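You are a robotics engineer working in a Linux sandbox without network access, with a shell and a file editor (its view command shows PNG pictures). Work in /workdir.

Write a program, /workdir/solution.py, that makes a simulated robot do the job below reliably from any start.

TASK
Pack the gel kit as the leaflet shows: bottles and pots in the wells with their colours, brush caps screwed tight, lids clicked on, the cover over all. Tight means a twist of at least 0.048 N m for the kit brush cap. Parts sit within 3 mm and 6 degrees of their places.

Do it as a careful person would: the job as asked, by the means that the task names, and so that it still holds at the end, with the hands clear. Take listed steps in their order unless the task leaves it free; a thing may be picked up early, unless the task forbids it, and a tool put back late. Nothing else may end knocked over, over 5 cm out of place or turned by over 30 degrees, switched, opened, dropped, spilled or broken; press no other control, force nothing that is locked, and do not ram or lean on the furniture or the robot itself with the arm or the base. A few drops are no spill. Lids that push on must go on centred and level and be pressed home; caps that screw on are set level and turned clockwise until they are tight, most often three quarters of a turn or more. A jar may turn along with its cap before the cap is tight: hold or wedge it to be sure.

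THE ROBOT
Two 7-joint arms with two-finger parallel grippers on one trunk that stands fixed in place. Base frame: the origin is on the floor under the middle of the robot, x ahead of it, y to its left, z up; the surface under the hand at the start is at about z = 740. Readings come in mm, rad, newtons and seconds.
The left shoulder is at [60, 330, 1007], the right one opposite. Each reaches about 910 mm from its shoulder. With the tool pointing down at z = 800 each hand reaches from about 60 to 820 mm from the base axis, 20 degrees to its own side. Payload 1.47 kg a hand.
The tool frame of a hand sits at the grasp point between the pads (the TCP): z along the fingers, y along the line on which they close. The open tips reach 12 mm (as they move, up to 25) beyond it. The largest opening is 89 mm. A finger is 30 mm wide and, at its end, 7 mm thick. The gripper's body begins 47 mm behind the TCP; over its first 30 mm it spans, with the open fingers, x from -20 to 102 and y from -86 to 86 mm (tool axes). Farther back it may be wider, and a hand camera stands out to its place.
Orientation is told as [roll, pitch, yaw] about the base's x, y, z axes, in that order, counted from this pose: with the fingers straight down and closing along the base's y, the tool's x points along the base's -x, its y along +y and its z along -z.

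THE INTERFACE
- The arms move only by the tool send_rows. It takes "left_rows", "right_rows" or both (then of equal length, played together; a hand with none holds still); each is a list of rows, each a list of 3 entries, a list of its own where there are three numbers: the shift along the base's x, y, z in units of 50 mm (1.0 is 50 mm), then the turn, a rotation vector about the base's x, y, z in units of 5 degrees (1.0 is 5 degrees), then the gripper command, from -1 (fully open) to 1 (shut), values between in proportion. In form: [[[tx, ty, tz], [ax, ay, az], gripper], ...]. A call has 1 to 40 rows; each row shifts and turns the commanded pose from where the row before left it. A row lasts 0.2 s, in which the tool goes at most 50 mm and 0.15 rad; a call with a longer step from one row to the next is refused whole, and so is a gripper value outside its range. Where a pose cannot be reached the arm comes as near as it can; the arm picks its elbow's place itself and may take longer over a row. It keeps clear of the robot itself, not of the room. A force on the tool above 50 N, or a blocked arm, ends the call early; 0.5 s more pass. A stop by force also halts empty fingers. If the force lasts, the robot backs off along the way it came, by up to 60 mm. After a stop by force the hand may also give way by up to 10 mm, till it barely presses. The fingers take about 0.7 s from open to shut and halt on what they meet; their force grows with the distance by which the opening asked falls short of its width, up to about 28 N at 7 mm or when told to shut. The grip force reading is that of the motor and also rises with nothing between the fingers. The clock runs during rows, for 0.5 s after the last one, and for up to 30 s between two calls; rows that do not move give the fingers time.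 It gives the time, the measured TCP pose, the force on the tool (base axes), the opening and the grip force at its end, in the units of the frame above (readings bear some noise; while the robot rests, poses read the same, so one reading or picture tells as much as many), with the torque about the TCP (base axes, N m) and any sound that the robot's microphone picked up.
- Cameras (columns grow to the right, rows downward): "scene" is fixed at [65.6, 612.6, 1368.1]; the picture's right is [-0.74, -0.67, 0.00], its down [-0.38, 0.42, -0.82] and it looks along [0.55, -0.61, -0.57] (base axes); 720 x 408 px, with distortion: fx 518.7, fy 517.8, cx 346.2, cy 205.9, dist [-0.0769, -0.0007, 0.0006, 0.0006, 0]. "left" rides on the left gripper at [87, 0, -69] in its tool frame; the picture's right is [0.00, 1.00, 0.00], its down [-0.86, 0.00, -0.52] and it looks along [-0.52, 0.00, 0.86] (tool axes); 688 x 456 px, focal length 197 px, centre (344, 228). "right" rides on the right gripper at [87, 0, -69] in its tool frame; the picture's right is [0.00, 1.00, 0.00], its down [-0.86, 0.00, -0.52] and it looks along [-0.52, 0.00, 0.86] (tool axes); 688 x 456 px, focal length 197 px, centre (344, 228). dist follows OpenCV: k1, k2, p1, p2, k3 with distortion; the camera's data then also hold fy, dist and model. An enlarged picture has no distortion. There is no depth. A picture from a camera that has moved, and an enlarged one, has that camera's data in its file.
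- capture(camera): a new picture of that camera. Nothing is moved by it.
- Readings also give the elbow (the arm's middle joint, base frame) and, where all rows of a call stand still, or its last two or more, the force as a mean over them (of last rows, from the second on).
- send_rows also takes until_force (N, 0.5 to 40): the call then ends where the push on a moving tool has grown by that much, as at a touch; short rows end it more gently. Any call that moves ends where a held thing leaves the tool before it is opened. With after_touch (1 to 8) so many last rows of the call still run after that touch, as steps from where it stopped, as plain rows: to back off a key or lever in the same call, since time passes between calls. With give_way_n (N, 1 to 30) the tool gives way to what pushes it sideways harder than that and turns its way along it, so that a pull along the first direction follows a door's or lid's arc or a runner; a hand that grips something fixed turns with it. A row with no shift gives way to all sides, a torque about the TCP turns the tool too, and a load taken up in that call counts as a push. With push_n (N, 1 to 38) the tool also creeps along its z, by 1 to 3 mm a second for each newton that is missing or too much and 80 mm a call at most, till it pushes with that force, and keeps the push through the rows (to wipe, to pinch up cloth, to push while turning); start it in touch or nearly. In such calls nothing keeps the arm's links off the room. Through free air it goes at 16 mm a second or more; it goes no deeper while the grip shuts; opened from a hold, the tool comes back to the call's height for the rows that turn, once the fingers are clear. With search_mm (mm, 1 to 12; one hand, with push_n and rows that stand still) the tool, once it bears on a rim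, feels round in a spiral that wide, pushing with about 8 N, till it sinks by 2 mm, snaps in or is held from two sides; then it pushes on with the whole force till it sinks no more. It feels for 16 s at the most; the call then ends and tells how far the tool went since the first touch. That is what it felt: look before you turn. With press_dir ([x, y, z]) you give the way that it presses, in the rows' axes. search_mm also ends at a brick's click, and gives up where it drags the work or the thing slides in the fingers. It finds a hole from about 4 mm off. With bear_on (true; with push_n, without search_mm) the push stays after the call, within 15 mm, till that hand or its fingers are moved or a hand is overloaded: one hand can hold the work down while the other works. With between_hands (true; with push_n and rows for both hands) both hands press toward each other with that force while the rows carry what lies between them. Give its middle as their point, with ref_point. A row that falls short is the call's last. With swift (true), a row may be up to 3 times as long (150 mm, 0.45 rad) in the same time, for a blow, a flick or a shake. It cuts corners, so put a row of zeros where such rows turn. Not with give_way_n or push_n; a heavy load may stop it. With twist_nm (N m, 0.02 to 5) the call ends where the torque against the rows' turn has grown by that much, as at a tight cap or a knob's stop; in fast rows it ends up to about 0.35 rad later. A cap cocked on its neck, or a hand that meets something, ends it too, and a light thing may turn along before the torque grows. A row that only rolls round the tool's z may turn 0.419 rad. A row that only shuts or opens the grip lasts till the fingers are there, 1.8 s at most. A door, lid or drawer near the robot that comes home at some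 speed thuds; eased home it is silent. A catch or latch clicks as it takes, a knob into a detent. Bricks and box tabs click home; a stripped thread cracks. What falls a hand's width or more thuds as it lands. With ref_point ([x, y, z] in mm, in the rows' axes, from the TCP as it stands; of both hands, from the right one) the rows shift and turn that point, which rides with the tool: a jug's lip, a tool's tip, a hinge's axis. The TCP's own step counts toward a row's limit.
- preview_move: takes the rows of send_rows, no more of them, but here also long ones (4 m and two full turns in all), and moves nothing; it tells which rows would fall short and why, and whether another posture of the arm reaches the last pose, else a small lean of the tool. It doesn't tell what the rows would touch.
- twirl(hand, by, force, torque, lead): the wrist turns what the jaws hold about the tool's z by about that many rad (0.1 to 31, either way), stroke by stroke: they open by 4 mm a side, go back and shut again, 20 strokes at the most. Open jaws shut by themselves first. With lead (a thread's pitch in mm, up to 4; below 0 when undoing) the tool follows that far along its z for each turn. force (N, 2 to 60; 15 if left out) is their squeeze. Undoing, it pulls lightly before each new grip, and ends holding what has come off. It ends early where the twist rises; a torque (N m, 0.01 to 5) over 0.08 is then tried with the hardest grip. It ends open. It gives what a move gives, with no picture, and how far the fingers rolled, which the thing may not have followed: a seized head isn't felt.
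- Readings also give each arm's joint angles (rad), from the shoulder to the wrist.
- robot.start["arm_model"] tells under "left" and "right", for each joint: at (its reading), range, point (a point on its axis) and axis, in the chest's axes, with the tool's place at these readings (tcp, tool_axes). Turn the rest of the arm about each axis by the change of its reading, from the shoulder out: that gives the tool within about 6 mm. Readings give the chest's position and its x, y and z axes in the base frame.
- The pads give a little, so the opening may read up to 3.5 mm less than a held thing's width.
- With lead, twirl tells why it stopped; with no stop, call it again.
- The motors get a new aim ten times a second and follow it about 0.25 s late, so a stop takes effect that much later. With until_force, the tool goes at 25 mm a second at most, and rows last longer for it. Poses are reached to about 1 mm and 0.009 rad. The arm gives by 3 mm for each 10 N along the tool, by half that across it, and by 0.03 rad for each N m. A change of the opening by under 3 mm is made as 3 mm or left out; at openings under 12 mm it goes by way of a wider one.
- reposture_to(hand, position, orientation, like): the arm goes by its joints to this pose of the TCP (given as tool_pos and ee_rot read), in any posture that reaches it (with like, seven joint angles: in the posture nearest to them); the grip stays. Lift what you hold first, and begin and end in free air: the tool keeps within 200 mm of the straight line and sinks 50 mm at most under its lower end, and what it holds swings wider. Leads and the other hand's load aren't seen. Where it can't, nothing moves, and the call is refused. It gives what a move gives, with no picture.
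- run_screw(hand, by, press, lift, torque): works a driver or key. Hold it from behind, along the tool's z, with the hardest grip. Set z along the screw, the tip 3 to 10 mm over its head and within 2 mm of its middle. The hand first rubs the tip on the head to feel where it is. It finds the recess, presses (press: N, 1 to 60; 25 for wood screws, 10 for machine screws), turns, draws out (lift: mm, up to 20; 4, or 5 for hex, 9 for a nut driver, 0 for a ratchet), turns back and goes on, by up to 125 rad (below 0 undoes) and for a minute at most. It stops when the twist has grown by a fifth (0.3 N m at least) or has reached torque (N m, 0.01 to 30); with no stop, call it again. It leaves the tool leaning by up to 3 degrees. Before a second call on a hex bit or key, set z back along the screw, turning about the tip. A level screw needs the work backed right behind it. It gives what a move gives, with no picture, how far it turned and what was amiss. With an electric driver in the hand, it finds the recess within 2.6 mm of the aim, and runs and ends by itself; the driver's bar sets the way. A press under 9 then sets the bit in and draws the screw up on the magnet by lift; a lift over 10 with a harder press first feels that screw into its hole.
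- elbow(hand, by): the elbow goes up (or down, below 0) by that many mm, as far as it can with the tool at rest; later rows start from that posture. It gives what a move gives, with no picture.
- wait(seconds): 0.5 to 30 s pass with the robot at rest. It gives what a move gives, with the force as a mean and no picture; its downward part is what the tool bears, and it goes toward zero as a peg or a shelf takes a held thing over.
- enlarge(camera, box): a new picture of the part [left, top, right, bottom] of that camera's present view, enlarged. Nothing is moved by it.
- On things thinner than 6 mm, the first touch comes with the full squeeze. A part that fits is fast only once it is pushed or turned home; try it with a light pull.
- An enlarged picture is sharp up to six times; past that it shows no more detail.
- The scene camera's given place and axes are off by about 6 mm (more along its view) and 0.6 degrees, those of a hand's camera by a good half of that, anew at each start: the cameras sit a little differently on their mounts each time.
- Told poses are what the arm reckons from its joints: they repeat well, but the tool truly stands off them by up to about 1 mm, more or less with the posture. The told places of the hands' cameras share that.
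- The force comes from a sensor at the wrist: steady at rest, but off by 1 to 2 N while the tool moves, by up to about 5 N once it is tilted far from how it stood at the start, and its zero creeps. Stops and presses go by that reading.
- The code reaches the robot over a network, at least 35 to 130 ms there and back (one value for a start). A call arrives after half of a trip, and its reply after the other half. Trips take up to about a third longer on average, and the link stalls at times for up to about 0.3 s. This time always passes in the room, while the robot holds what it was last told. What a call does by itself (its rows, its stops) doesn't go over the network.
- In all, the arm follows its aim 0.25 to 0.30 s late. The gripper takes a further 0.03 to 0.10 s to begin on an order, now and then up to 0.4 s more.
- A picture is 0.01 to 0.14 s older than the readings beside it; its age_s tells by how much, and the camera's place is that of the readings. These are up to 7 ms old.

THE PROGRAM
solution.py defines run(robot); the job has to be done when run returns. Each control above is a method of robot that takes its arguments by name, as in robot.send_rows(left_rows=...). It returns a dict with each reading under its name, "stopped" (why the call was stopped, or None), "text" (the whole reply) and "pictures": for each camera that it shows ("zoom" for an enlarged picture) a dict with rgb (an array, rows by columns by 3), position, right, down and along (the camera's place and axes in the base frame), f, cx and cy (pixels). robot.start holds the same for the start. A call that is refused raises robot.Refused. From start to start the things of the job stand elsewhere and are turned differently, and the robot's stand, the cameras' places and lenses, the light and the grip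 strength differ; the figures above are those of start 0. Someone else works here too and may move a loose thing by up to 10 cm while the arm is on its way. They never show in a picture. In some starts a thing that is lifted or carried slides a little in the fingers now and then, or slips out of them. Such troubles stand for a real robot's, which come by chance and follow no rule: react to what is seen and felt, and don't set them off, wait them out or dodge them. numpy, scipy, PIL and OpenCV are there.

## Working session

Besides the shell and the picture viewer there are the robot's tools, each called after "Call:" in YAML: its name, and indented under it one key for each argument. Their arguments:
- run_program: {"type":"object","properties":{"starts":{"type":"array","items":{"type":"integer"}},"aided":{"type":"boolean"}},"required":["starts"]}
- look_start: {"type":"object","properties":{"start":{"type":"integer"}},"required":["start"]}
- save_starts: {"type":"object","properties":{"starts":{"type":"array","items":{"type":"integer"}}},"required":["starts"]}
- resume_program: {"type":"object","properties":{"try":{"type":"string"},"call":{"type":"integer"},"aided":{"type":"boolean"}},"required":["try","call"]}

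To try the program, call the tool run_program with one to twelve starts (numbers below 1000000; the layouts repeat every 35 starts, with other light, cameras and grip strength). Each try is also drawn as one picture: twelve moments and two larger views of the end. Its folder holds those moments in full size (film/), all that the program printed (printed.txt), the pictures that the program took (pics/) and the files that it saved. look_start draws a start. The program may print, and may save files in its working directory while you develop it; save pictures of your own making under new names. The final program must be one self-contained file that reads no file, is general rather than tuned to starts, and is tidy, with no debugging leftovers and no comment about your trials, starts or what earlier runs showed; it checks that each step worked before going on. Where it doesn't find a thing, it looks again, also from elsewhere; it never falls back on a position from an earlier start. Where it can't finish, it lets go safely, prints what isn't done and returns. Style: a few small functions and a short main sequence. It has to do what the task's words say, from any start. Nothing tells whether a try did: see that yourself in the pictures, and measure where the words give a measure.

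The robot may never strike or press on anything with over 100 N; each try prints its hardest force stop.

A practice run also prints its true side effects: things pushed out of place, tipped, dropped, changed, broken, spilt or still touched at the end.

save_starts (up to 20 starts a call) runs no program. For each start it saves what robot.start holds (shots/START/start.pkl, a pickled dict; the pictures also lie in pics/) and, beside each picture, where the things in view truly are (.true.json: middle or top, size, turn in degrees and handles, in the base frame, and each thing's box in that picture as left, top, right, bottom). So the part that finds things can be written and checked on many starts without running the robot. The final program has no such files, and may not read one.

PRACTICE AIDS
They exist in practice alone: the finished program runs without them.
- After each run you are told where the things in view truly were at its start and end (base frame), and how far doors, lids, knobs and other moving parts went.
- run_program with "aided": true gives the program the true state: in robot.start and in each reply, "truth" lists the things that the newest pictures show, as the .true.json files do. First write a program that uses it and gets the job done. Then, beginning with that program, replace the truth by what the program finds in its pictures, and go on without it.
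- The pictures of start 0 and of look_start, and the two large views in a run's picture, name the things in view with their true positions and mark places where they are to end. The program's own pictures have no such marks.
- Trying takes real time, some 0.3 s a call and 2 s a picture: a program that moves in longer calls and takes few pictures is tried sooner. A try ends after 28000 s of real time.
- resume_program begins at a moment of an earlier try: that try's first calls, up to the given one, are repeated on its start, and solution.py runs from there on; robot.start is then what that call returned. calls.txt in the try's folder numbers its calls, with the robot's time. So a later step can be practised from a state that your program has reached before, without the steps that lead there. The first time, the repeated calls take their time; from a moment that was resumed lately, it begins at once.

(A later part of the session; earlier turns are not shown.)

```bash
cd /workdir; wc -l src/*.py; cat dev/build.sh; cat src/a_geometry.py src/b_kit.py src/c_vision.py
```

```text
  140 src/a_geometry.py
  166 src/b_kit.py
  239 src/c_vision.py
  180 src/d_hands.py
  128 src/e_routes.py
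  284 src/f_find.py
  208 src/g_plan.py
  343 src/h_job.py
 1688 total
#!/bin/bash
# build.sh [final | extra.py]
cd /workdir
if [ "$1" = final ]; then cat src/*.py > solution.py; else cat src/*.py dev/hook.py $1 > solution.py; fi
python -m py_compile solution.py && wc -l solution.py
"""Packs the gel kit with two arms, using the hand cameras and the wrist force sensors.

Lengths are in mm and angles in degrees. A pose is a 4 x 4 matrix in the base frame.
"""
from collections import Counter
from contextlib import suppress
from copy import copy
from dataclasses import dataclass, field, replace
from functools import lru_cache
from itertools import chain, islice, product

import cv2
import numpy as np
from numpy.linalg import inv, norm
from scipy.spatial.transform import Rotation

TABLE = 740.0
WELL_FLOOR = 12.0
TRAY_TOP = 26.6


class Setback(Exception):
    """A step did not work out and has to be planned anew."""


class Slide(Setback):
    """A part has slid in the fingers, and nothing else is amiss."""


# ---------------------------------------------------------------- poses

def pose(at=(0, 0, 0), roll=0.0, pitch=0.0, yaw=0.0):
    (a, b, c), (d, e, f) = (wave(np.radians([roll, pitch, yaw])) for wave in (np.cos, np.sin))
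    return np.array([[c * b, c * e * d - f * a, c * e * a + f * d, at[0]],
                     [f * b, f * e * d + c * a, f * e * a - c * d, at[1]],
                     [-e, b * d, b * a, at[2]],
                     [0, 0, 0, 1]])


def apply(frame, points):
    return np.asarray(points, float) @ frame[:3, :3].T + frame[:3, 3]


def shifted(frame, by):
    return pose(by) @ frame


def raised(frame, by):
    return shifted(frame, (0, 0, by))


def moved(frame, by, turn):
    """The frame shifted, and turned about its own origin by a rotation vector in base axes."""
    result = shifted(frame, by)
    result[:3, :3] = cv2.Rodrigues(np.radians(np.asarray(turn, float)))[0] @ frame[:3, :3]
    return result


def difference(start, end):
    """The shift and the rotation vector that lead from one pose to another."""
    turn = Rotation.from_matrix(end[:3, :3] @ start[:3, :3].T).as_rotvec(degrees=True)
    return end[:3, 3] - start[:3, 3], turn


def first(option):
    return option[0]


def heading(vector):
    return np.degrees(np.arctan2(vector[1], vector[0]))


def grid(*axes):
    return np.stack(np.meshgrid(*axes, indexing="ij"), -1).reshape(-1, len(axes)).astype(float)


def spaced(low, high, step):
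    return np.linspace(low, high, int(np.ceil((high - low) / step)) + 1)


# ---------------------------------------------------------------- shapes

def ring(length, width, radius, z, centre=(0, 0)):
    """The corners of a level rectangle with rounded corners, counter-clockwise."""
    steps = 9 if radius > 6 else 4
    angle = np.radians(grid([0, 90, 180, 270], np.linspace(0, 90, steps)))
    quarter = np.sign([np.cos(angle[:, 0] + 0.8), np.sin(angle[:, 0] + 0.8)]).T
    flat = quarter * [length / 2 - radius, width / 2 - radius] + centre
    flat += radius * np.c_[np.cos(angle.sum(1)), np.sin(angle.sum(1))]
    return np.c_[flat, np.full(len(flat), z)]


def walk(loop, step):
    """Evenly spaced points along a closed line, and its direction at each."""
    legs = np.roll(loop, -1, 0) - loop
    lengths = norm(legs, axis=1)
    ends = np.cumsum(lengths)
    marks = np.arange(step / 2, ends[-1], step)
    leg = np.searchsorted(ends, marks)
    ways = legs[leg] / lengths[leg, None]
    return loop[leg] + ways * (marks - ends[leg] + lengths[leg])[:, None], ways


class Prism:
    """An upright prism with rounded corners and bevelled rims; a cylinder is one too."""

    def __init__(self, length, width, radius, bottom, top, bevel=0.0, top_bevel=0.0, centre=(0, 0)):
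        self.middle = np.array([*centre, (bottom + top) / 2])
        self.half = np.array([length, width, top - bottom]) / 2
        self.radius = radius
        levels = [(bevel, bottom), (0, bottom + bevel), (0, top - top_bevel), (top_bevel, top)]
        rings = [ring(length - 2 * inset, width - 2 * inset, max(radius - inset, 0), z, centre) for inset, z in levels]
        self.corners = np.unique(np.vstack(rings).round(3), axis=0)
        self.wall, self.face = rings[1], rings[3]

    def distance(self, points):
        """How far each point lies outside; negative inside."""
        out = np.abs(points - self.middle) - self.half
        x, y = out[..., 0] + self.radius, out[..., 1] + self.radius
        side = np.hypot(x.clip(0), y.clip(0)) + np.maximum(x, y).clip(None, 0) - self.radius
        return np.hypot(side.clip(0), out[..., 2].clip(0)) + np.maximum(side, out[..., 2]).clip(None, 0)

    def blocks(self, points, eye):
        """Whether the box around the prism stands between each point and the eye."""
        ways = eye - points + 1e-9
        near, far = ((self.middle + side * self.half - points) / ways for side in (-1, 1))
        return np.minimum(near, far).max(1).clip(0.005) < np.maximum(near, far).min(1).clip(None, 1)

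    def skin(self):
        """Points spread over the surface."""
        step = max(4.0, norm(self.half) / 14)
        low, high = self.middle - self.half, self.middle + self.half
        rim = walk(self.wall, step)[0]
        sides = [np.c_[rim[:, :2], np.full(len(rim), z)] for z in spaced(low[2], high[2], step)]
        ends = grid(spaced(low[0], high[0], step), spaced(low[1], high[1], step), [low[2], high[2]])
        return np.vstack(sides + [ends[self.distance(ends) < 0.1]])


def cylinder(diameter, *rest):
    return Prism(diameter, diameter, diameter / 2, *rest)


# ---------------------------------------------------------------- the kit

@dataclass(eq=False)
class Grip:
    """Where the pads may hold a part, in its own frame.

    The tips stay by the margin above the ledge, a height on the part; the width gives a little when squeezed.
    The fingers open by the spare width, and the part sits at least so far aside from the pads' middle.
    """
    axis: np.ndarray
    width: float
    middle: tuple
    half: tuple
    cost: float = 0.0
    ledge: float = 0.0
    margin: float = 2.4
    give: float = 3.6
    skews: tuple = (0,)
    spare: float = 12.0
    aside: float = 0.0


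@dataclass(eq=False)
class Kind:
    """A shape, the ways it can rest (each with the span of yaw that looks different), its symmetries and grips."""
    pieces: list
    stances: list
    twins: list = field(default_factory=list)
    grips: list = field(default_factory=list)
    unseen: list = field(default_factory=list)
    rims: list = field(default_factory=list)
    fineness: int = 11

    def __post_init__(self):
        self.skin = np.vstack([piece.skin() for piece in self.pieces + self.unseen])
        self.size = norm(self.pieces[0].half)

    def foot(self, where):
        """The height of the lowest point in that pose."""
        return (where[..., 2, :3] @ self.skin.T).min(-1) + where[..., 2, 3]


@dataclass(eq=False)
class Thing:
    kind: Kind
    colour: str
    pose: np.ndarray = None
    seat: "Seat" = None
    label_known: bool = False

    @property
    def sort(self):
        return self.kind, self.colour

    @property
    def middle(self):
        return apply(self.pose, self.kind.pieces[0].middle)


@dataclass(eq=False)
class Seat:
    """A place in the tray's frame; a part sinks by the depth to get there, and may stop short by the play.

    A part that is set on its edge to be toppled is dragged so far toward its underside.
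    """
    name: str
    kind: Kind
    colour: str
    pose: np.ndarray
    depth: float = TRAY_TOP - WELL_FLOOR
    play: float = 7.0
    drag: float = 0.0

    @property
    def sort(self):
        return self.kind, self.colour

    def filled(self, tray):
        """A part as it would sit here."""
        return Thing(self.kind, self.colour, tray.pose @ self.pose, self)


def turns(count):
    return [pose(yaw=360 * step / count) for step in range(count)]


def grips(count, *spec, **options):
    return [Grip(turn[:3, 1], *spec, **options) for turn in turns(count)]


def lying(height):
    return pose((0, 0, height), pitch=90)


def inverted(height):
    return pose((0, 0, height), pitch=180)


UPRIGHT = pose()
BOTTLE = Kind([Prism(25.7, 25.7, 5, 0, 29.7, 0.6, 1.3), cylinder(11.2, 29.7, 40)],
              [(UPRIGHT, 90), (lying(13), 360)], turns(1), grips(4, 26, (0, 0, 19), (6, 6, 8)),
              rims=[ring(8.2, 8.2, 4.1, 39.3), ring(24.6, 24.6, 4.5, 29.5)])
CAP = Kind([cylinder(17.1, 0, 34, 0, 0.8), cylinder(4.4, -14, 0), cylinder(4.8, -25, -14, 1.2)],
           [(lying(8.6), 360), (inverted(34), 0)], turns(24),
           grips(24, 17.1, (0, 0, 19), (2, 2, 13), skews=(0, -20, 20, -40, 40)))
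POT = Kind([cylinder(31.8, 0, 24, 1, 1), cylinder(27.8, 24, 30, 0, 1)],
           [(UPRIGHT, 0), (lying(15.9), 360), (inverted(30), 0)], turns(24), grips(24, 31.8, (0, 0, 17), (2, 2, 6.5)))
LID = Kind([cylinder(34, 0, 11, 0, 1)],
           [(UPRIGHT, 0), (lying(17), 360), (inverted(11), 0)], turns(24), grips(24, 34, (0, 0, 5), (2, 2, 5)))
BLOCK = Kind([Prism(24, 24, 1, -27.3, 27.3)], [(pose((0, 0, 27.3)), 90), (lying(12), 180)],
             [turn @ flip for turn in turns(4) for flip in (UPRIGHT, inverted(0))],
             grips(4, 24, (0, 0, 0), (6, 6, 25), give=6.8))
BOARD = Kind([Prism(80, 26, 5.5, -2, 2)],
             [(pose((0, 0, height), roll=roll), 180) for height, roll in ((17, 90), (13, 90), (2, 0), (14, 0))],
             [turn @ flip for turn in turns(2) for flip in (UPRIGHT, inverted(0))],
             [Grip(np.array([0, 0, side]), 4, (0, 0, 0), (9, 12, 0), give=2.5) for side in (1, -1)]
             + [Grip(np.array([side, 0, 0]), 78, (0, edge, 0), (0, 3, 1.5), cost=6, margin=0.6, give=6.5)
                for side, edge in product((1, -1), (5, -5))]
             + [Grip(np.array([0, side, 0]), 26, (along, 0, 0), (10, 0, 1.5), cost=6 + abs(along) / 10, margin=0.6)
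                for side, along in product((1, -1), (0, 20, -20))], fineness=32)
COVER = Kind([Prism(50, 12, 2, 76, 92, 0, 1)], [(UPRIGHT, 180)], turns(2),
             grips(2, 12, (0, 0, 84), (12, 0, 7), ledge=76)
             + [Grip(np.array([side, 0, 0]), 50, (0, 0, 84), (0, 4, 7), cost=4, ledge=76) for side in (1, -1)],
             [Prism(204, 134, 0, 0, 76)])
RACK = Kind([Prism(212, 40, 3, 0, 12)], [(UPRIGHT, 180)])
REST = Kind([Prism(170, 44, 3, 0, 32)], [(UPRIGHT, 180)])
LEAFLET = Kind([Prism(297, 420, 0, -2, 0, centre=(148.5, 0))], [(pose((0, 0, 2), pitch=-60), 360)],
               unseen=[Prism(170, 420, 0, -130, -2, centre=(85, 0))])
TRAY = Kind([Prism(126, 196, 5, WELL_FLOOR, TRAY_TOP)], [(UPRIGHT, 360)], unseen=[Prism(140, 210, 5, 0, WELL_FLOOR)])

BOTTLE_WELLS = {"red": (40, 72), "pink": (40, 24), "purple": (40, -24), "teal": (40, -72)}
POT_WELLS = {"gold": (-6, 72), "silver": (-6, 24), "blue": (-6, -24)}
BLOCK_WELL = (-6, -72)
SLOTS = {"left": (-48, 47), "right": (-48, -47)}
WELLS = [Prism(*size, WELL_FLOOR, TRAY_TOP, centre=at) for size, places in (
    ((27.3, 27.3, 0), BOTTLE_WELLS.values()), ((33.2, 33.2, 16.6), POT_WELLS.values()),
    ((25.4, 25.4, 0), [BLOCK_WELL]), ((5.3, 81.4, 0), SLOTS.values())) for at in places]
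HOLES = [well.face for well in WELLS]
TRAY_EDGES = [np.vstack(part) for part in zip(*(walk(loop, 4) for loop in HOLES + [TRAY.pieces[0].face[::-1]]))]

BOTTLE_SEATS = [Seat(f"{colour} bottle", BOTTLE, colour, pose((*at, WELL_FLOOR))) for colour, at in BOTTLE_WELLS.items()]
CAP_SEATS = [Seat(f"cap on the {colour} bottle", CAP, "white", pose((*at, 46.5)), 31, 4.2)
             for colour, at in BOTTLE_WELLS.items()]
POT_SEATS = [Seat(f"{colour} pot", POT, colour, pose((*at, WELL_FLOOR))) for colour, at in POT_WELLS.items()]
LID_SEATS = [Seat(f"lid on the {colour} pot", LID, "black", pose((*at, 36.5)), 6, 3.8) for colour, at in POT_WELLS.items()]
TOOL_SEATS = [Seat(f"{side} emery board", BOARD, "rose", pose((*at, WELL_FLOOR + 13), roll=90, yaw=90))
              for side, at in SLOTS.items()] + [Seat("buffing block", BLOCK, "peach", pose((*BLOCK_WELL, WELL_FLOOR + 27.3)))]
COVER_SEATS = [Seat("cover", COVER, "gold", pose((0, 0, WELL_FLOOR), yaw=90))]
SEATS = BOTTLE_SEATS + CAP_SEATS + POT_SEATS + LID_SEATS + TOOL_SEATS + COVER_SEATS
FIXTURES = [(RACK, "wood"), (REST, "wood")]
MATES = [{RACK, BOARD}, {BOTTLE, CAP}, {POT, LID}]

# Each colour is a stretch of (log red/green, log blue/green), counted from the tray's top, and a tolerance.
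COLOURS = {
    "red": ((0.8, 0.12), (2.2, 0.2), 0.16), "pink": ((0.42, 0.26), (0.66, 0.37), 0.07),
    "purple": ((0.29, 0.54), (0.52, 1.05), 0.12), "teal": ((-0.4, 0.12), (-1.9, 0.14), 0.12),
    "blue": ((-0.2, 0.57), (-0.7, 0.86), 0.15), "gold": ((0.2, -0.45), (0.21, -1.1), 0.12),
    "peach": ((0.15, -0.06), (0.28, -0.13), 0.045), "wood": ((0.16, -0.22), (0.24, -0.31), 0.06),
    "rose": ((0.24, 0.2), (0.33, 0.19), 0.05), "paper": ((-0.04, 0.06), (0.02, 0.05), 0.05),
    "silver": ((-0.07, 0.15), (0.01, 0.13), 0.045), "white": ((-0.06, 0.13), (0.02, 0.07), 0.05),
    "black": ((-0.06, 0.14), (0.02, 0.12), 0.055), "ivory": ((-0.01, -0.01), (0.01, 0.01), 0.05),
    "any": ((0, 0), (1, 1), 999),
}
BRIGHTNESS = {"black": (-9, -0.45), "silver": (-0.8, 9), "white": (-0.5, 9), "paper": (-0.6, 9)}


# ---------------------------------------------------------------- pictures

def told_camera(picture):
    camera = pose(picture["position"])
    camera[:3, :3] = Rotation.from_matrix(np.c_[picture["right"], picture["down"], picture["along"]]).as_matrix()
    return camera


class View:
    """One picture, the camera that took it, and the solids that may hide things in it."""

    def __init__(self, picture, arm_offset, mount_error, white):
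        self.told = shifted(told_camera(picture), arm_offset)
        self.camera = self.told @ mount_error
        self.eye = self.camera[:3, 3]
        self.focal, self.centre = picture["f"], np.array([picture["cx"], picture["cy"]]) - 0.5
        self.image = cv2.GaussianBlur(picture["rgb"].astype("f4"), (0, 0), 1.0)
        self.white, self.solids, self.maps = white, [], {}

    def pixels(self, points):
        local = apply(inv(self.camera), points)
        return local[..., :2] / local[..., 2:].clip(1) * self.focal + self.centre

    def point_at(self, pixel, z):
        ray = self.camera[:3, :3] @ np.append((pixel - self.centre) / self.focal, 1)
        return self.eye + ray * (z - self.eye[2]) / min(ray[2], -0.05)

    def scale(self, point):
        """Pixels per mm at that point."""
        return self.focal / max(apply(inv(self.camera), point)[2], 20)

    def shows(self, points, solids=()):
        pixels = self.pixels(points)
        seen = ((pixels > 3) & (pixels < np.array(self.image.shape[1::-1]) - 4)).all(1)
        for frame, prism in self.solids + list(solids) if seen.any() else ():
            back = inv(frame)
            seen &= ~prism.blocks(apply(back, points), apply(back, self.eye))
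        return seen

    def tint(self):
        """Per pixel of the halved picture: log red/green, log blue/green and log brightness against the usual one."""
        if "tint" not in self.maps:
            red, green, blue = np.log(self.image[::2, ::2] + 4).transpose(2, 0, 1)
            light = (red + green + blue) / 3
            self.maps["tint"] = red - green, blue - green, light - np.percentile(light[::2, ::2], 60)
        return self.maps["tint"]

    def likeness(self, colour):
        """Per pixel of the halved picture, from 0 to 1, how well it has that colour."""
        if colour not in self.maps:
            start, end, tolerance = COLOURS[colour]
            red, blue, light = self.tint()
            red, blue = red - float(self.white[0] + start[0]), blue - float(self.white[1] + start[1])
            x, y = end[0] - start[0], end[1] - start[1]
            along = ((red * x + blue * y) / (x * x + y * y)).clip(0, 1)
            darkest, lightest = BRIGHTNESS.get(colour, (-9, 9))
            miss = np.hypot(red - along * x, blue - along * y) / tolerance + abs(light - light.clip(darkest, lightest)) * 5
            self.maps[colour] = 1 / (1 + miss ** 4)
        return self.maps[colour]

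    def edges(self, level):
        """Per pixel of the picture shrunk by 2 ** level and for eight directions, from 0 to 255, how clear an edge it is."""
        if level not in self.maps:
            small = cv2.resize(self.image, None, fx=0.5 ** level, fy=0.5 ** level, interpolation=cv2.INTER_AREA)
            small = np.log(cv2.GaussianBlur(small, (0, 0), 0.6) + 25)
            small += 1.5 * (small - small.mean(2, keepdims=True))
            right, down = (cv2.Sobel(small, -1, x, 1 - x, scale=1 / 8) for x in (1, 0))
            across = np.stack([norm(right * float(np.cos(a)) + down * float(np.sin(a)), axis=2)
                               for a in np.arange(8) * np.pi / 8], -1)
            across = (across - np.roll(across, 4, 2)).clip(0)
            across = (across - cv2.GaussianBlur(across, (0, 0), 3)).clip(0)
            self.maps[level] = (255 * cv2.GaussianBlur(np.tanh(across / 0.02), (0, 0), 0.7)).astype("u1")
        return self.maps[level]

    def overlook(self, loops):
        """Blanks the edges along these closed lines."""
        for level in range(5):
            lines = [((self.pixels(loop) + 0.5) / 2 ** level * 16 - 8).astype("i4") for loop in loops]
            mask = np.ones(self.edges(level).shape[:2], "u1")
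            self.edges(level)[:] *= cv2.polylines(mask, lines, True, 0, max(7 >> level, 3), shift=4)[..., None]


def sample(image, pixels):
    pixels = np.atleast_2d(pixels).astype("f4").reshape(len(pixels), -1, 2)
    return cv2.remap(image, pixels, None, cv2.INTER_LINEAR, borderMode=cv2.BORDER_REPLICATE)


def solids_of(things):
    return [(thing.pose, piece) for thing in things for piece in thing.kind.pieces]


def outline(view, kind, where):
    """Points, in the thing's own frame, on the edges that the view should show, and the edges' directions."""
    if kind is TRAY:
        return TRAY_EDGES
    eye, found = apply(inv(where), view.eye), []
    loops = [piece.corners[cv2.convexHull(view.pixels(apply(where, piece.corners)).astype("f4"), returnPoints=False)[:, 0]]
             for piece in kind.pieces]
    for loop in loops + [rim for rim in kind.rims if eye[2] > rim[0, 2] + 10]:
        points, ways = walk(loop, kind.size / kind.fineness)
        free = np.ones(len(points), bool)
        for piece in kind.pieces:
            if piece.distance(loop).max() > 0.1:
                free &= ~piece.blocks(points, eye)
        found.append((points[free], ways[free]))
    return [np.vstack(part) for part in zip(*found)]


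def normals(view, where, points, ways):
    along = view.pixels(apply(where, points + 0.1 * ways)) - view.pixels(apply(where, points))
    return along[:, ::-1] * [-1, 1] / (norm(along, axis=1, keepdims=True) + 1e-9)


def search(views, thing, guesses, reach, step, solids=(), plane=np.eye(3)[:2]):
    """Slides each guessed pose about in the plane. Gives the best match of outline and colour: (score, pose)."""
    kind, best = thing.kind, (0.0, guesses[0])
    offsets = grid(*[np.arange(-(reach // step), reach // step + 1) * step] * len(plane)) @ plane
    body = kind.pieces[0]
    for guess in guesses:
        total, weight = np.zeros(len(offsets)), 0.4
        for view in views:
            points, ways = outline(view, kind, guess)
            seen = view.shows(apply(guess, points), solids)
            if seen.mean() < 0.4:
                continue
            points, ways = points[seen], ways[seen]
            normal = normals(view, guess, points, ways)
            direction = np.rint(np.arctan2(normal[:, 1], normal[:, 0]) * 8 / np.pi).astype(int) % 8
            level = int(np.clip(np.rint(np.log2(step * view.scale(guess[:3, 3]) / 1.7)), 0, 4))
            edges = view.edges(level)
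            at = ((view.pixels(apply(guess, points) + offsets[:, None]) + 0.5) / 2 ** level).astype(int)
            at = at.clip(0, np.array(edges.shape[1::-1]) - 1)
            rarity = (np.bincount(direction)[direction] + len(direction) / 16) ** -0.5
            edge = edges[at[..., 1], at[..., 0], direction] @ (rarity / rarity.sum() / 255)
            rim = points[body.distance(points) < 0.1][::2] - body.middle
            inner, outer = (sample(view.likeness(thing.colour), view.pixels(
                apply(guess, body.middle + np.vstack([rim * share for share in shares] + [[0, 0, 0]])) + offsets[:, None]
            ) / 2).mean(1) for shares in ((0.4, 0.8), (1.35,)))
            total += seen.mean() * edge * (0.25 + 0.75 * (inner * 1.3).clip(0, 1)) * (1 - 0.5 * outer)
            weight += seen.mean()
        if total.max() / weight > best[0]:
            best = total.max() / weight, shifted(guess, offsets[total.argmax()])
    return best


def match_edges(view, kind, where, reach, solids):
    """The outline's points that have an edge nearby, that edge's pixels and normals, and how many were looked for."""
    points, ways = outline(view, kind, where)
    seen = view.shows(apply(where, points), solids)
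    points, ways = points[seen], ways[seen]
    if not len(points):
        return points, points[:, :2], points[:, :2], 0
    pixels, normal = view.pixels(apply(where, points)), normals(view, where, points, ways)
    steps = np.arange(-reach - 1.5, reach + 1.6, 0.5)
    lines = pixels[:, None] + steps[:, None] * normal[:, None]
    profile = sum(sample(view.image, lines + side * normal[:, None, ::-1] * [1, -1]) for side in (-2, 0, 2)) / 3
    slope = profile[:, 2:] - profile[:, :-2]
    slope = slope.sum(2).clip(0) / 1.7 if kind is TRAY else norm(slope, axis=2)
    before, here, after, steps = slope[:, :-2], slope[:, 1:-1], slope[:, 2:], steps[2:-2]
    merit = (here >= after) * (here > before) * (here > 1.5) * np.sqrt(here) * np.exp(-0.5 * (steps / reach) ** 2)
    pick = np.arange(len(points)), merit.argmax(1)
    offset = steps[pick[1]] + 0.25 * (before - after)[pick] / (before - 2 * here + after)[pick].clip(None, -1e-6)
    found = merit[pick] > 0
    return points[found], (pixels + offset[:, None] * normal)[found], normal[found], len(points)


def refine(views, kind, place, spread, reach, solids=()):
    """Fits the parameters of place(view, parameters), a pose, so that the outline lies on the pictures' edges.

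    The spread tells how far from zero each is expected, the reach how many pixels off an edge may be.
    Gives the parameters and the share of the outline that found its edge.
    """
    spread, values = np.array(spread, float), np.zeros(len(spread))
    for span in [*np.geomspace(max(reach, 3), 2.5, 3 + int(reach / 5)), 2.5]:
        matches = [match_edges(view, kind, place(view, values), span, solids) for view in views]

        def misses(trial):
            return np.concatenate([((view.pixels(apply(place(view, trial), points)) - hits) * normal).sum(1)
                                   for view, (points, hits, normal, _) in zip(views, matches)])

        miss = misses(values)
        slopes = np.stack([misses(values + nudge) - miss for nudge in 0.01 * np.eye(len(values))], 1) / 0.01
        change = np.zeros(len(values))
        for _ in range(5):
            weighted = slopes.T * 0.2 / (1 + ((miss + slopes @ change) / (span / 2.5)) ** 2) ** 2
            change = -np.linalg.solve(weighted @ slopes + np.diag(spread ** -2), weighted @ miss + values / spread ** 2)
        values = values + change
    return values, (abs(misses(values)) < 1.5).sum() / max(sum(match[3] for match in matches), 15)


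def adjust(views, kind, guess, spread, reach, solids=(), axes=np.eye(3)):
    """Refines a pose by shifts along and turns about the given axes; the reach is in mm. Gives (share, pose)."""
    centre = pose(kind.pieces[0].middle)

    def place(_, values):
        return moved(guess @ centre, axes @ values[:3], axes @ values[3:]) @ inv(centre)

    reach *= max(view.scale(guess[:3, 3]) for view in views)
    values, share = refine(views, kind, place, np.clip(spread, 1e-3, None), reach, solids)
    return share, place(None, values)


def spot_tray(view, step=3):
    """The tray's rough pose, by matching its pattern of wells with the picture seen from above: (score, pose)."""
    def detail(image):
        return cv2.GaussianBlur(image, (0, 0), 0.7) - cv2.GaussianBlur(image, (0, 0), 4)

    places = grid(np.arange(150, 1000, step), np.arange(-500, 500, step), [TABLE + TRAY_TOP])
    places = places.reshape(len(np.unique(places[:, 0])), -1, 3)
    above = detail(np.log(sample(view.image[..., 1], view.pixels(places)) + 15))
    best, half = (0.0, None), 114 // step
    for yaw in range(-180, 180, 4):
        pattern = np.full((2 * half + 1,) * 2, 0.6, "f4")
        for loop, shade in [(TRAY.unseen[0].face, 0), (TRAY.pieces[0].face, 1)] + [(hole, 0.2) for hole in HOLES]:
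            corners = (apply(pose(yaw=yaw), loop)[:, 1::-1] / step + half) * 16
            cv2.fillConvexPoly(pattern, corners.astype("i4"), shade, shift=4)
        _, score, _, (column, row) = cv2.minMaxLoc(cv2.matchTemplate(above, detail(pattern), cv2.TM_CCOEFF_NORMED))
        if score > best[0]:
            best = score, pose((*places[row + half, column + half, :2], TABLE), yaw=yaw)
    return best


def blobs(views, thing, z):
    """Places at that height where the pictures show a patch of the thing's colour, the clearest first."""
    found = []
    for view in views:
        size = np.sort(thing.kind.pieces[0].half)[1:].mean() * view.scale(view.point_at(view.centre, z)) / 4
        likeness = cv2.resize(view.likeness(thing.colour), None, fx=0.5, fy=0.5, interpolation=cv2.INTER_AREA)
        patch = cv2.GaussianBlur(likeness, (0, 0), 0.6 * size) - 0.7 * cv2.GaussianBlur(likeness, (0, 0), 1.5 * size)
        peaks = (patch == cv2.dilate(patch, np.ones((5, 5)))) & (patch > 0.05)
        found += [(patch[row, column], view.point_at(np.array([column, row]) * 4 + 1.5, z))
                  for row, column in np.argwhere(peaks)]
    places = []
    for _, place in sorted(found, key=lambda blob: -blob[0]):
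        if all(norm(place - other) > 0.5 * thing.kind.size for other in places):
            places.append(place)
    return places
```

```bash
cd /workdir; cat src/d_hands.py src/e_routes.py
```

```text
# ---------------------------------------------------------------- the hands

DOWN = pose(pitch=180)
MOUNT = pose((86.62, 0, -69.97), pitch=-31.1) @ pose(yaw=90)
WIDE_OPEN = 88.7
HOME_JOINTS = [-0.45, -1.07, -0.15, 2.75, 0.0, 1.13, -0.5]
UPPER_ARM, FOREARM, WRIST_OFFSET, WRIST_HEIGHT = 297.7, 351.1, 76, 247
HAND_BODY = [Prism(50, 86, 5, -80, -47), Prism(86, 96, 30, -220, -77), Prism(34, 56, 3, -128, -62, centre=(-41, 0)),
             Prism(49, 40, 3, -103, -52, centre=(86.5, 0)), Prism(90, 40, 3, -135, -80, centre=(65, 0)),
             cylinder(242, -295, -200)]


def tool_pose(at, pitch, yaw):
    """The hand pointing down; a positive pitch lifts the camera's side."""
    return pose(at, 0, pitch, yaw) @ DOWN


def fingertip(opening):
    """How far the tips stand beyond the TCP."""
    return np.sqrt(55 ** 2 - (opening / 2 - 9) ** 2) - 29.6


@lru_cache(None)
def fingers(opening):
    """The pads, the fingers behind them and their links."""
    tip, inner = fingertip(opening), min(opening, 34) / 2
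    parts = [(30, opening / 2, opening / 2 + 7.5, tip - 20, tip), (30, opening / 2, opening / 2 + 14, tip - 48, tip - 20),
             (24, inner, opening / 2 + 42, -100, tip - 48)]
    return [Prism(width, far - near, 0, back, front, centre=(0, side * (near + far) / 2))
            for width, near, far, back, front in parts for side in (1, -1)]


class Hand:
    """One arm with its gripper and camera.

    The load is the thing it holds, the hold that thing's pose in the tool frame. The bias brings the arm's
    readings in line with its camera's told places, and the offset brings both in line with the other arm.
    """

    def __init__(self, robot, side):
        self.robot, self.side, self.sign = robot, side, 1 if side == "left" else -1
        self.shoulder = np.array([60, 330 * self.sign, 1007.0])
        self.home = tool_pose((300, 450 * self.sign, 1020), 20, 180)
        self.opening, self.heard = WIDE_OPEN, ""
        self.load, self.hold = None, None
        self.mount_error, self.offset, self.bias = np.eye(4), np.zeros(3), np.zeros(3)
        self.white, self.awkward = (0, 0), []
        self.read(robot.start)
        self.mount = self.told_mount(told_camera(robot.start["pictures"][side]))

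    def told_mount(self, camera):
        """The camera's told pose in the tool frame; it may stand ahead of the usual one along its view."""
        ahead = (camera - self.pose @ MOUNT)[2, 3] / camera[2, 2]
        return MOUNT @ pose((0, 0, ahead if ahead > 0.8 else 0))

    def read(self, reply):
        told = {name: reply[f"{self.side}_{name}"] for name in ("tool_pos", "ee_rot", "finger_gap", "joint angles")}
        self.pose = pose(told["tool_pos"] + self.offset + self.bias, *np.degrees(told["ee_rot"])) @ DOWN
        self.gap, self.joints = told["finger_gap"], np.array(told["joint angles"])
        self.force, self.torque = (np.array(reply[f"{self.side}_{name}"]) for name in ("force", "torque"))
        self.heard += "".join(line for line in reply.get("text", "").splitlines() if line.startswith("heard"))

    def bearing(self, point):
        return heading((point - self.shoulder).T)

    def angles(self, tool):
        """Roll, pitch and yaw, the yaw on the turn of the wrist that has the camera pointing away from the shoulder."""
        x, y, z = (tool[..., 2, :3] * [-1, 1, -1]).T
        bearing = self.bearing(tool[..., :3, 3])
        return heading((z, y)), heading((np.hypot(y, z), -x)), bearing + (heading(-tool[..., :3, 0].T) - bearing) % 360

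    def wrist(self, tool):
        """The wrist's place, counted from the shoulder."""
        along = tool[..., :3, 2]
        back = tool[..., :3, 3] - WRIST_HEIGHT * along - self.shoulder
        across = back - (back * along).sum(-1, keepdims=True) * along
        return back - WRIST_OFFSET * across / (norm(across, axis=-1, keepdims=True) + 1e-6)

    def slack(self, tool):
        """How much farther the arm could stretch."""
        return UPPER_ARM + FOREARM - norm(self.wrist(tool), axis=-1)

    def bend(self, tool):
        """From 0 to 1, how far the tool is from the forearm's line and from the side where the wrist flips over."""
        wrist, (x, y, z) = self.wrist(tool).T, tool[..., :3, 2].T
        span, yaw = norm(wrist, axis=0), np.radians(heading(wrist))
        at_wrist = np.arccos(np.clip((FOREARM ** 2 + span ** 2 - UPPER_ARM ** 2) / (2 * FOREARM * span), -1, 1))
        droop = at_wrist - np.arcsin(wrist[2] / span) + np.radians(13)
        ahead, aside = x * np.cos(yaw) + y * np.sin(yaw), y * np.cos(yaw) - x * np.sin(yaw)
        return np.hypot(aside, np.minimum(ahead * np.sin(droop) + z * np.cos(droop), 0))

    def strain(self, tool):
        """How uneasy a pose, or each of a stack of poses, is for this arm; infinite where it can't be taken."""
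        roll, pitch, yaw = self.angles(tool)
        place, slack = tool[..., :3, 3], self.slack(tool)
        twist = yaw - self.bearing(place) - 180
        possible = (8 < slack) & (slack < 480) & (abs(twist) < 145) & (abs(roll) < 15) & (-42 < pitch) & (pitch < 72)
        across = -place[..., 1] * self.sign
        tight = [(slack - 380) / 30, (35 - slack) / 15, across / 120, (across - 190) / 20, (0.45 - self.bend(tool)) * 7]
        failed = sum((norm(place - other[:3, 3], axis=-1) < 90) & (norm((tool - other)[..., :3, :3], axis=(-2, -1)) < 0.6)
                     for other in self.awkward)
        ease = (twist / 100) ** 4 + abs(twist) / 200 + abs(pitch) / 20 + np.maximum(tight, 0).sum(0) + 3 * failed
        return ease + np.where(possible, 0, np.inf)

    def drawn_in(self, tool):
        """The pose brought toward the shoulder as far as the arm's reach demands."""
        inward = (self.shoulder - tool[:3, 3]) * [1, 1, 0]
        for _ in range(5):
            tool = shifted(tool, inward / norm(inward) * max(7 - self.slack(tool), 0))
        return tool

    def path(self, *stops):
        """Poses close enough for rows, from the first stop through the others."""
        marks = [np.r_[tool[:3, 3], self.angles(tool)] for tool in stops]
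        poses = [stops[0]]
        for start, end in zip(marks, marks[1:]):
            count = int(max(norm((end - start)[:3]) / 28, norm((end - start)[3:]) / 7)) + 1
            poses += [pose(mark[:3], *mark[3:]) @ DOWN for mark in np.linspace(start, end, count + 1)[1:]]
        return poses

    def rows(self, path):
        steps = [difference(start, end) for start, end in zip(path, path[1:])]
        return {f"{self.side}_rows": [[(by / 50).tolist(), (turn / 5).tolist(), float(1 - 2 * self.opening / WIDE_OPEN)]
                                      for by, turn in steps]}

    def can_follow(self, path):
        sparse = path[:-1:len(path) // 40 + 1] + path[-1:]
        return "fall short" not in self.robot.preview_move(**self.rows(sparse))["text"]

    def follow(self, path, **guard):
        """Moves along the path; tells whether it got to the end without being stopped."""
        for start in range(0, len(path) - 1, 40):
            reply = self.robot.send_rows(**self.rows(path[start:start + 41]), **guard)
            self.read(reply)
            if self.load and self.gap < self.opening + 1.2:
                self.load = None
                raise Setback("the part slipped out of the fingers")
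            if reply["stopped"]:
                return False
        return True

    def go(self, *stops):
        if not self.follow(self.path(self.pose, *stops)):
            raise Setback("the hand was stopped on its way")

    def lower(self, by, step=2.0, force=3.0):
        """Goes straight down until it touches something; tells whether it did."""
        return not self.follow([raised(self.pose, -depth) for depth in spaced(0, max(by, 0), step)], until_force=force)

    def push(self, rest, step):
        """Goes down by a small step, yielding to what pushes sideways. Gives the upward force beyond the one at rest."""
        x, y, _ = self.force - rest
        self.follow([self.pose, shifted(self.pose, (0.22 * x, 0.22 * y, -step))])
        return self.force[2] - rest[2]

    def grip(self, opening):
        self.load, self.opening = None, float(np.clip(opening, 0, WIDE_OPEN))
        self.follow([self.pose] * 2)

    def unwind(self):
        """Rolls the wrist away from its stop."""
        way = np.sign(self.robot.start["arm_model"][self.side]["axis"][6][2])
        self.follow([self.pose @ pose(yaw=yaw) for yaw in np.linspace(0, 0.8 * way * np.degrees(self.joints[6]), 21)])

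    def view(self, target, half):
        """An enlarged picture that reaches about that far above and below the target."""
        whole = self.robot.start["pictures"][self.side]
        size = np.array(whole["rgb"].shape[1::-1])
        x, y, depth = apply(inv(self.pose @ self.mount @ self.mount_error), target)
        reach = np.clip(half * whole["f"] / max(depth, 20), size[1] / 12, size[1] / 2) * size / size[1]
        middle = np.clip(np.array([x, y]) / max(depth, 20) * whole["f"] + size / 2, reach, size - reach)
        box = [int(edge) for edge in np.rint(np.r_[middle - reach, middle + reach])]
        picture = self.robot.enlarge(camera=self.side, box=box)["pictures"]["zoom"]
        view = View(picture, self.offset, self.mount_error, self.white)
        self.bias += 0.4 * difference(self.pose, view.told @ inv(self.mount))[0]
        self.pose = view.told @ inv(self.mount)
        view.solids = [(self.pose, piece) for piece in fingers(round(self.gap))]
        return view


# ---------------------------------------------------------------- getting about

CRUISE = TABLE + 110
MARGIN = 2.0


class Bench:
    """The hands and all that is known to stand on the table."""

    def __init__(self, robot):
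        self.hands = [Hand(robot, "left"), Hand(robot, "right")]
        self.tray, self.leaflet = Thing(TRAY, "ivory"), Thing(LEAFLET, "paper")
        self.parts, self.done, self.screwed, self.sweeps = [], [], Counter(), 0
        self.area = None

    def things(self, *others):
        """All whose place is known, apart from the given ones."""
        return [thing for thing in [self.tray, self.leaflet, *self.parts] if thing.pose is not None and thing not in others]

    def obstacles(self, *others):
        return np.vstack([np.zeros((0, 3))] + [apply(thing.pose, thing.kind.skin) for thing in self.things(*others)])

    def note_area(self):
        """Notes where there surely is table: as deep as things lie, and as wide to either side of the tray."""
        places = np.array([part.middle for part in self.parts])
        aside = np.sort(abs(places[:, 1] - self.tray.middle[1]))[-2]
        self.area = np.sort(places[:, 0])[[1, -2]], self.tray.middle[1] + np.array([-aside, aside])

    def move_tray(self, to):
        for part in self.parts:
            if part.seat:
                part.pose = to @ inv(self.tray.pose) @ part.pose
        self.tray.pose = to

    def floor(self, point):
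        """The height of the tray's top or of the table at that place."""
        level = apply(inv(self.tray.pose), point) * [1, 1, 0] + TRAY.pieces[0].middle
        return TABLE + TRAY_TOP * (TRAY.pieces[0].distance(level) < 0)


def clearance(obstacles, frame, pieces):
    """The least distance from the pieces, set in that frame, to the obstacles and the table."""
    near = apply(inv(frame), obstacles[norm(obstacles - frame[:3, 3], axis=1) < 340])
    return min(min(piece.distance(near).min(initial=99), apply(frame, piece.corners)[:, 2].min() - TABLE + 1)
               for piece in pieces)


def hand_clearance(obstacles, tool, opening):
    return clearance(obstacles, tool, fingers(round(opening)) + HAND_BODY)


def routes(bench, hand, goal):
    """Free paths to the goal: up, across and down again, then higher and drawn back toward the robot."""
    obstacles = bench.obstacles(hand.load)
    carried = hand.load.kind.pieces + hand.load.kind.unseen if hand.load else []
    hanging = norm(apply(hand.hold, hand.load.kind.skin)[:, 2:], axis=1).max() if hand.load else 30

    def room(tool):
        own = hand_clearance(obstacles, tool, hand.gap)
        return min(own, clearance(obstacles, tool @ hand.hold, carried)) if carried else own

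    least = min(8, room(hand.pose) - 1, room(goal) - 1)
    for higher, back in product((0, 60, 140), (0, 100, 200)):
        tops = [raised(tool, max(CRUISE + hanging + higher - tool[2, 3], 0)) for tool in (hand.pose, goal)]
        detour = [shifted(top, (-np.clip(top[0, 3] - 300, 0, back), 0, 0)) for top in tops if back]
        between = hand.path(hand.pose, tops[0], *detour, tops[1], goal)[1:-1]
        path = [hand.pose, *map(hand.drawn_in, between), goal]
        if all(room(tool) > least for tool in path):
            yield path


def park(bench, hand):
    """Takes the empty hand to its home at the side, and sets the arm's joints right if they have wandered."""
    if norm(hand.pose - hand.home) > 10:
        path = next(routes(bench, hand, hand.home), None)
        if not path:
            raise Setback("there is no free way for the hand")
        hand.follow(path)
    if abs(hand.joints - HOME_JOINTS).max() > 1.1:
        with suppress(hand.robot.Refused):
            hand.read(hand.robot.reposture_to(hand=hand.side, position=hand.home[:3, 3].tolist(), like=HOME_JOINTS,
                                              orientation=[0, np.radians(20), np.pi]))


def travel(bench, hand, goal, *onward):
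    """Takes the hand to the goal, if it can go on from there through the other poses. The other hand stands aside."""
    def route():
        return next((path for path in routes(bench, hand, goal) if hand.can_follow(path + later)), None)

    park(bench, bench.hands[hand is bench.hands[0]])
    later = [hand.drawn_in(tool) for tool in hand.path(goal, *onward)[1:]]
    path = route()
    if not path and not hand.load:
        park(bench, hand)
        path = route()
    if not (path and hand.follow(path) and norm(hand.pose - goal) < 6):
        hand.awkward += [goal, *onward[-1:]]
        raise Setback("the arm can't get there")


def easiest(bench, options, opening):
    """Of the options (hand, tool pose, cost), the easiest one that has room: (hand, tool pose)."""
    obstacles = bench.obstacles()
    for cost, hand, tool in sorted(((cost + hand.strain(tool), hand, tool) for hand, tool, cost in options), key=first):
        if cost < np.inf and hand_clearance(obstacles, tool, opening) > MARGIN:
            return hand, tool
    raise Setback("no hand has room there")


def look(bench, hands, target, eyes, half, twist=0):
    """A picture of the target, from the easiest of the eyes (counted from the target) or from as near to one as can be."""
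    def options():
        for hand, eye, back, pitch, turn in product(hands, eyes, range(0, 300, 60), range(0, 51, 10), range(-90, 91, 30)):
            bearing = hand.bearing(target)
            tool = tool_pose((0, 0, 0), pitch, bearing + 180 + turn)
            tool[:3, 3] = target + eye - back * pose(yaw=bearing)[:3, 0] - apply(tool, MOUNT[:3, 3])
            x, y, depth = apply(inv(tool @ MOUNT), target)
            askew = np.hypot(heading((depth, x)) / 2, heading((depth, y)) + 16) / max(35 - heading((depth, half)), 6)
            if askew < 1.7:
                yield hand, tool, 1.5 * askew ** 2 + back / 25 + abs(turn - twist) / 30

    hand, tool = easiest(bench, options(), WIDE_OPEN)
    travel(bench, hand, tool)
    if hand.opening < WIDE_OPEN:
        hand.grip(WIDE_OPEN)
    return hand.view(target, half)
```

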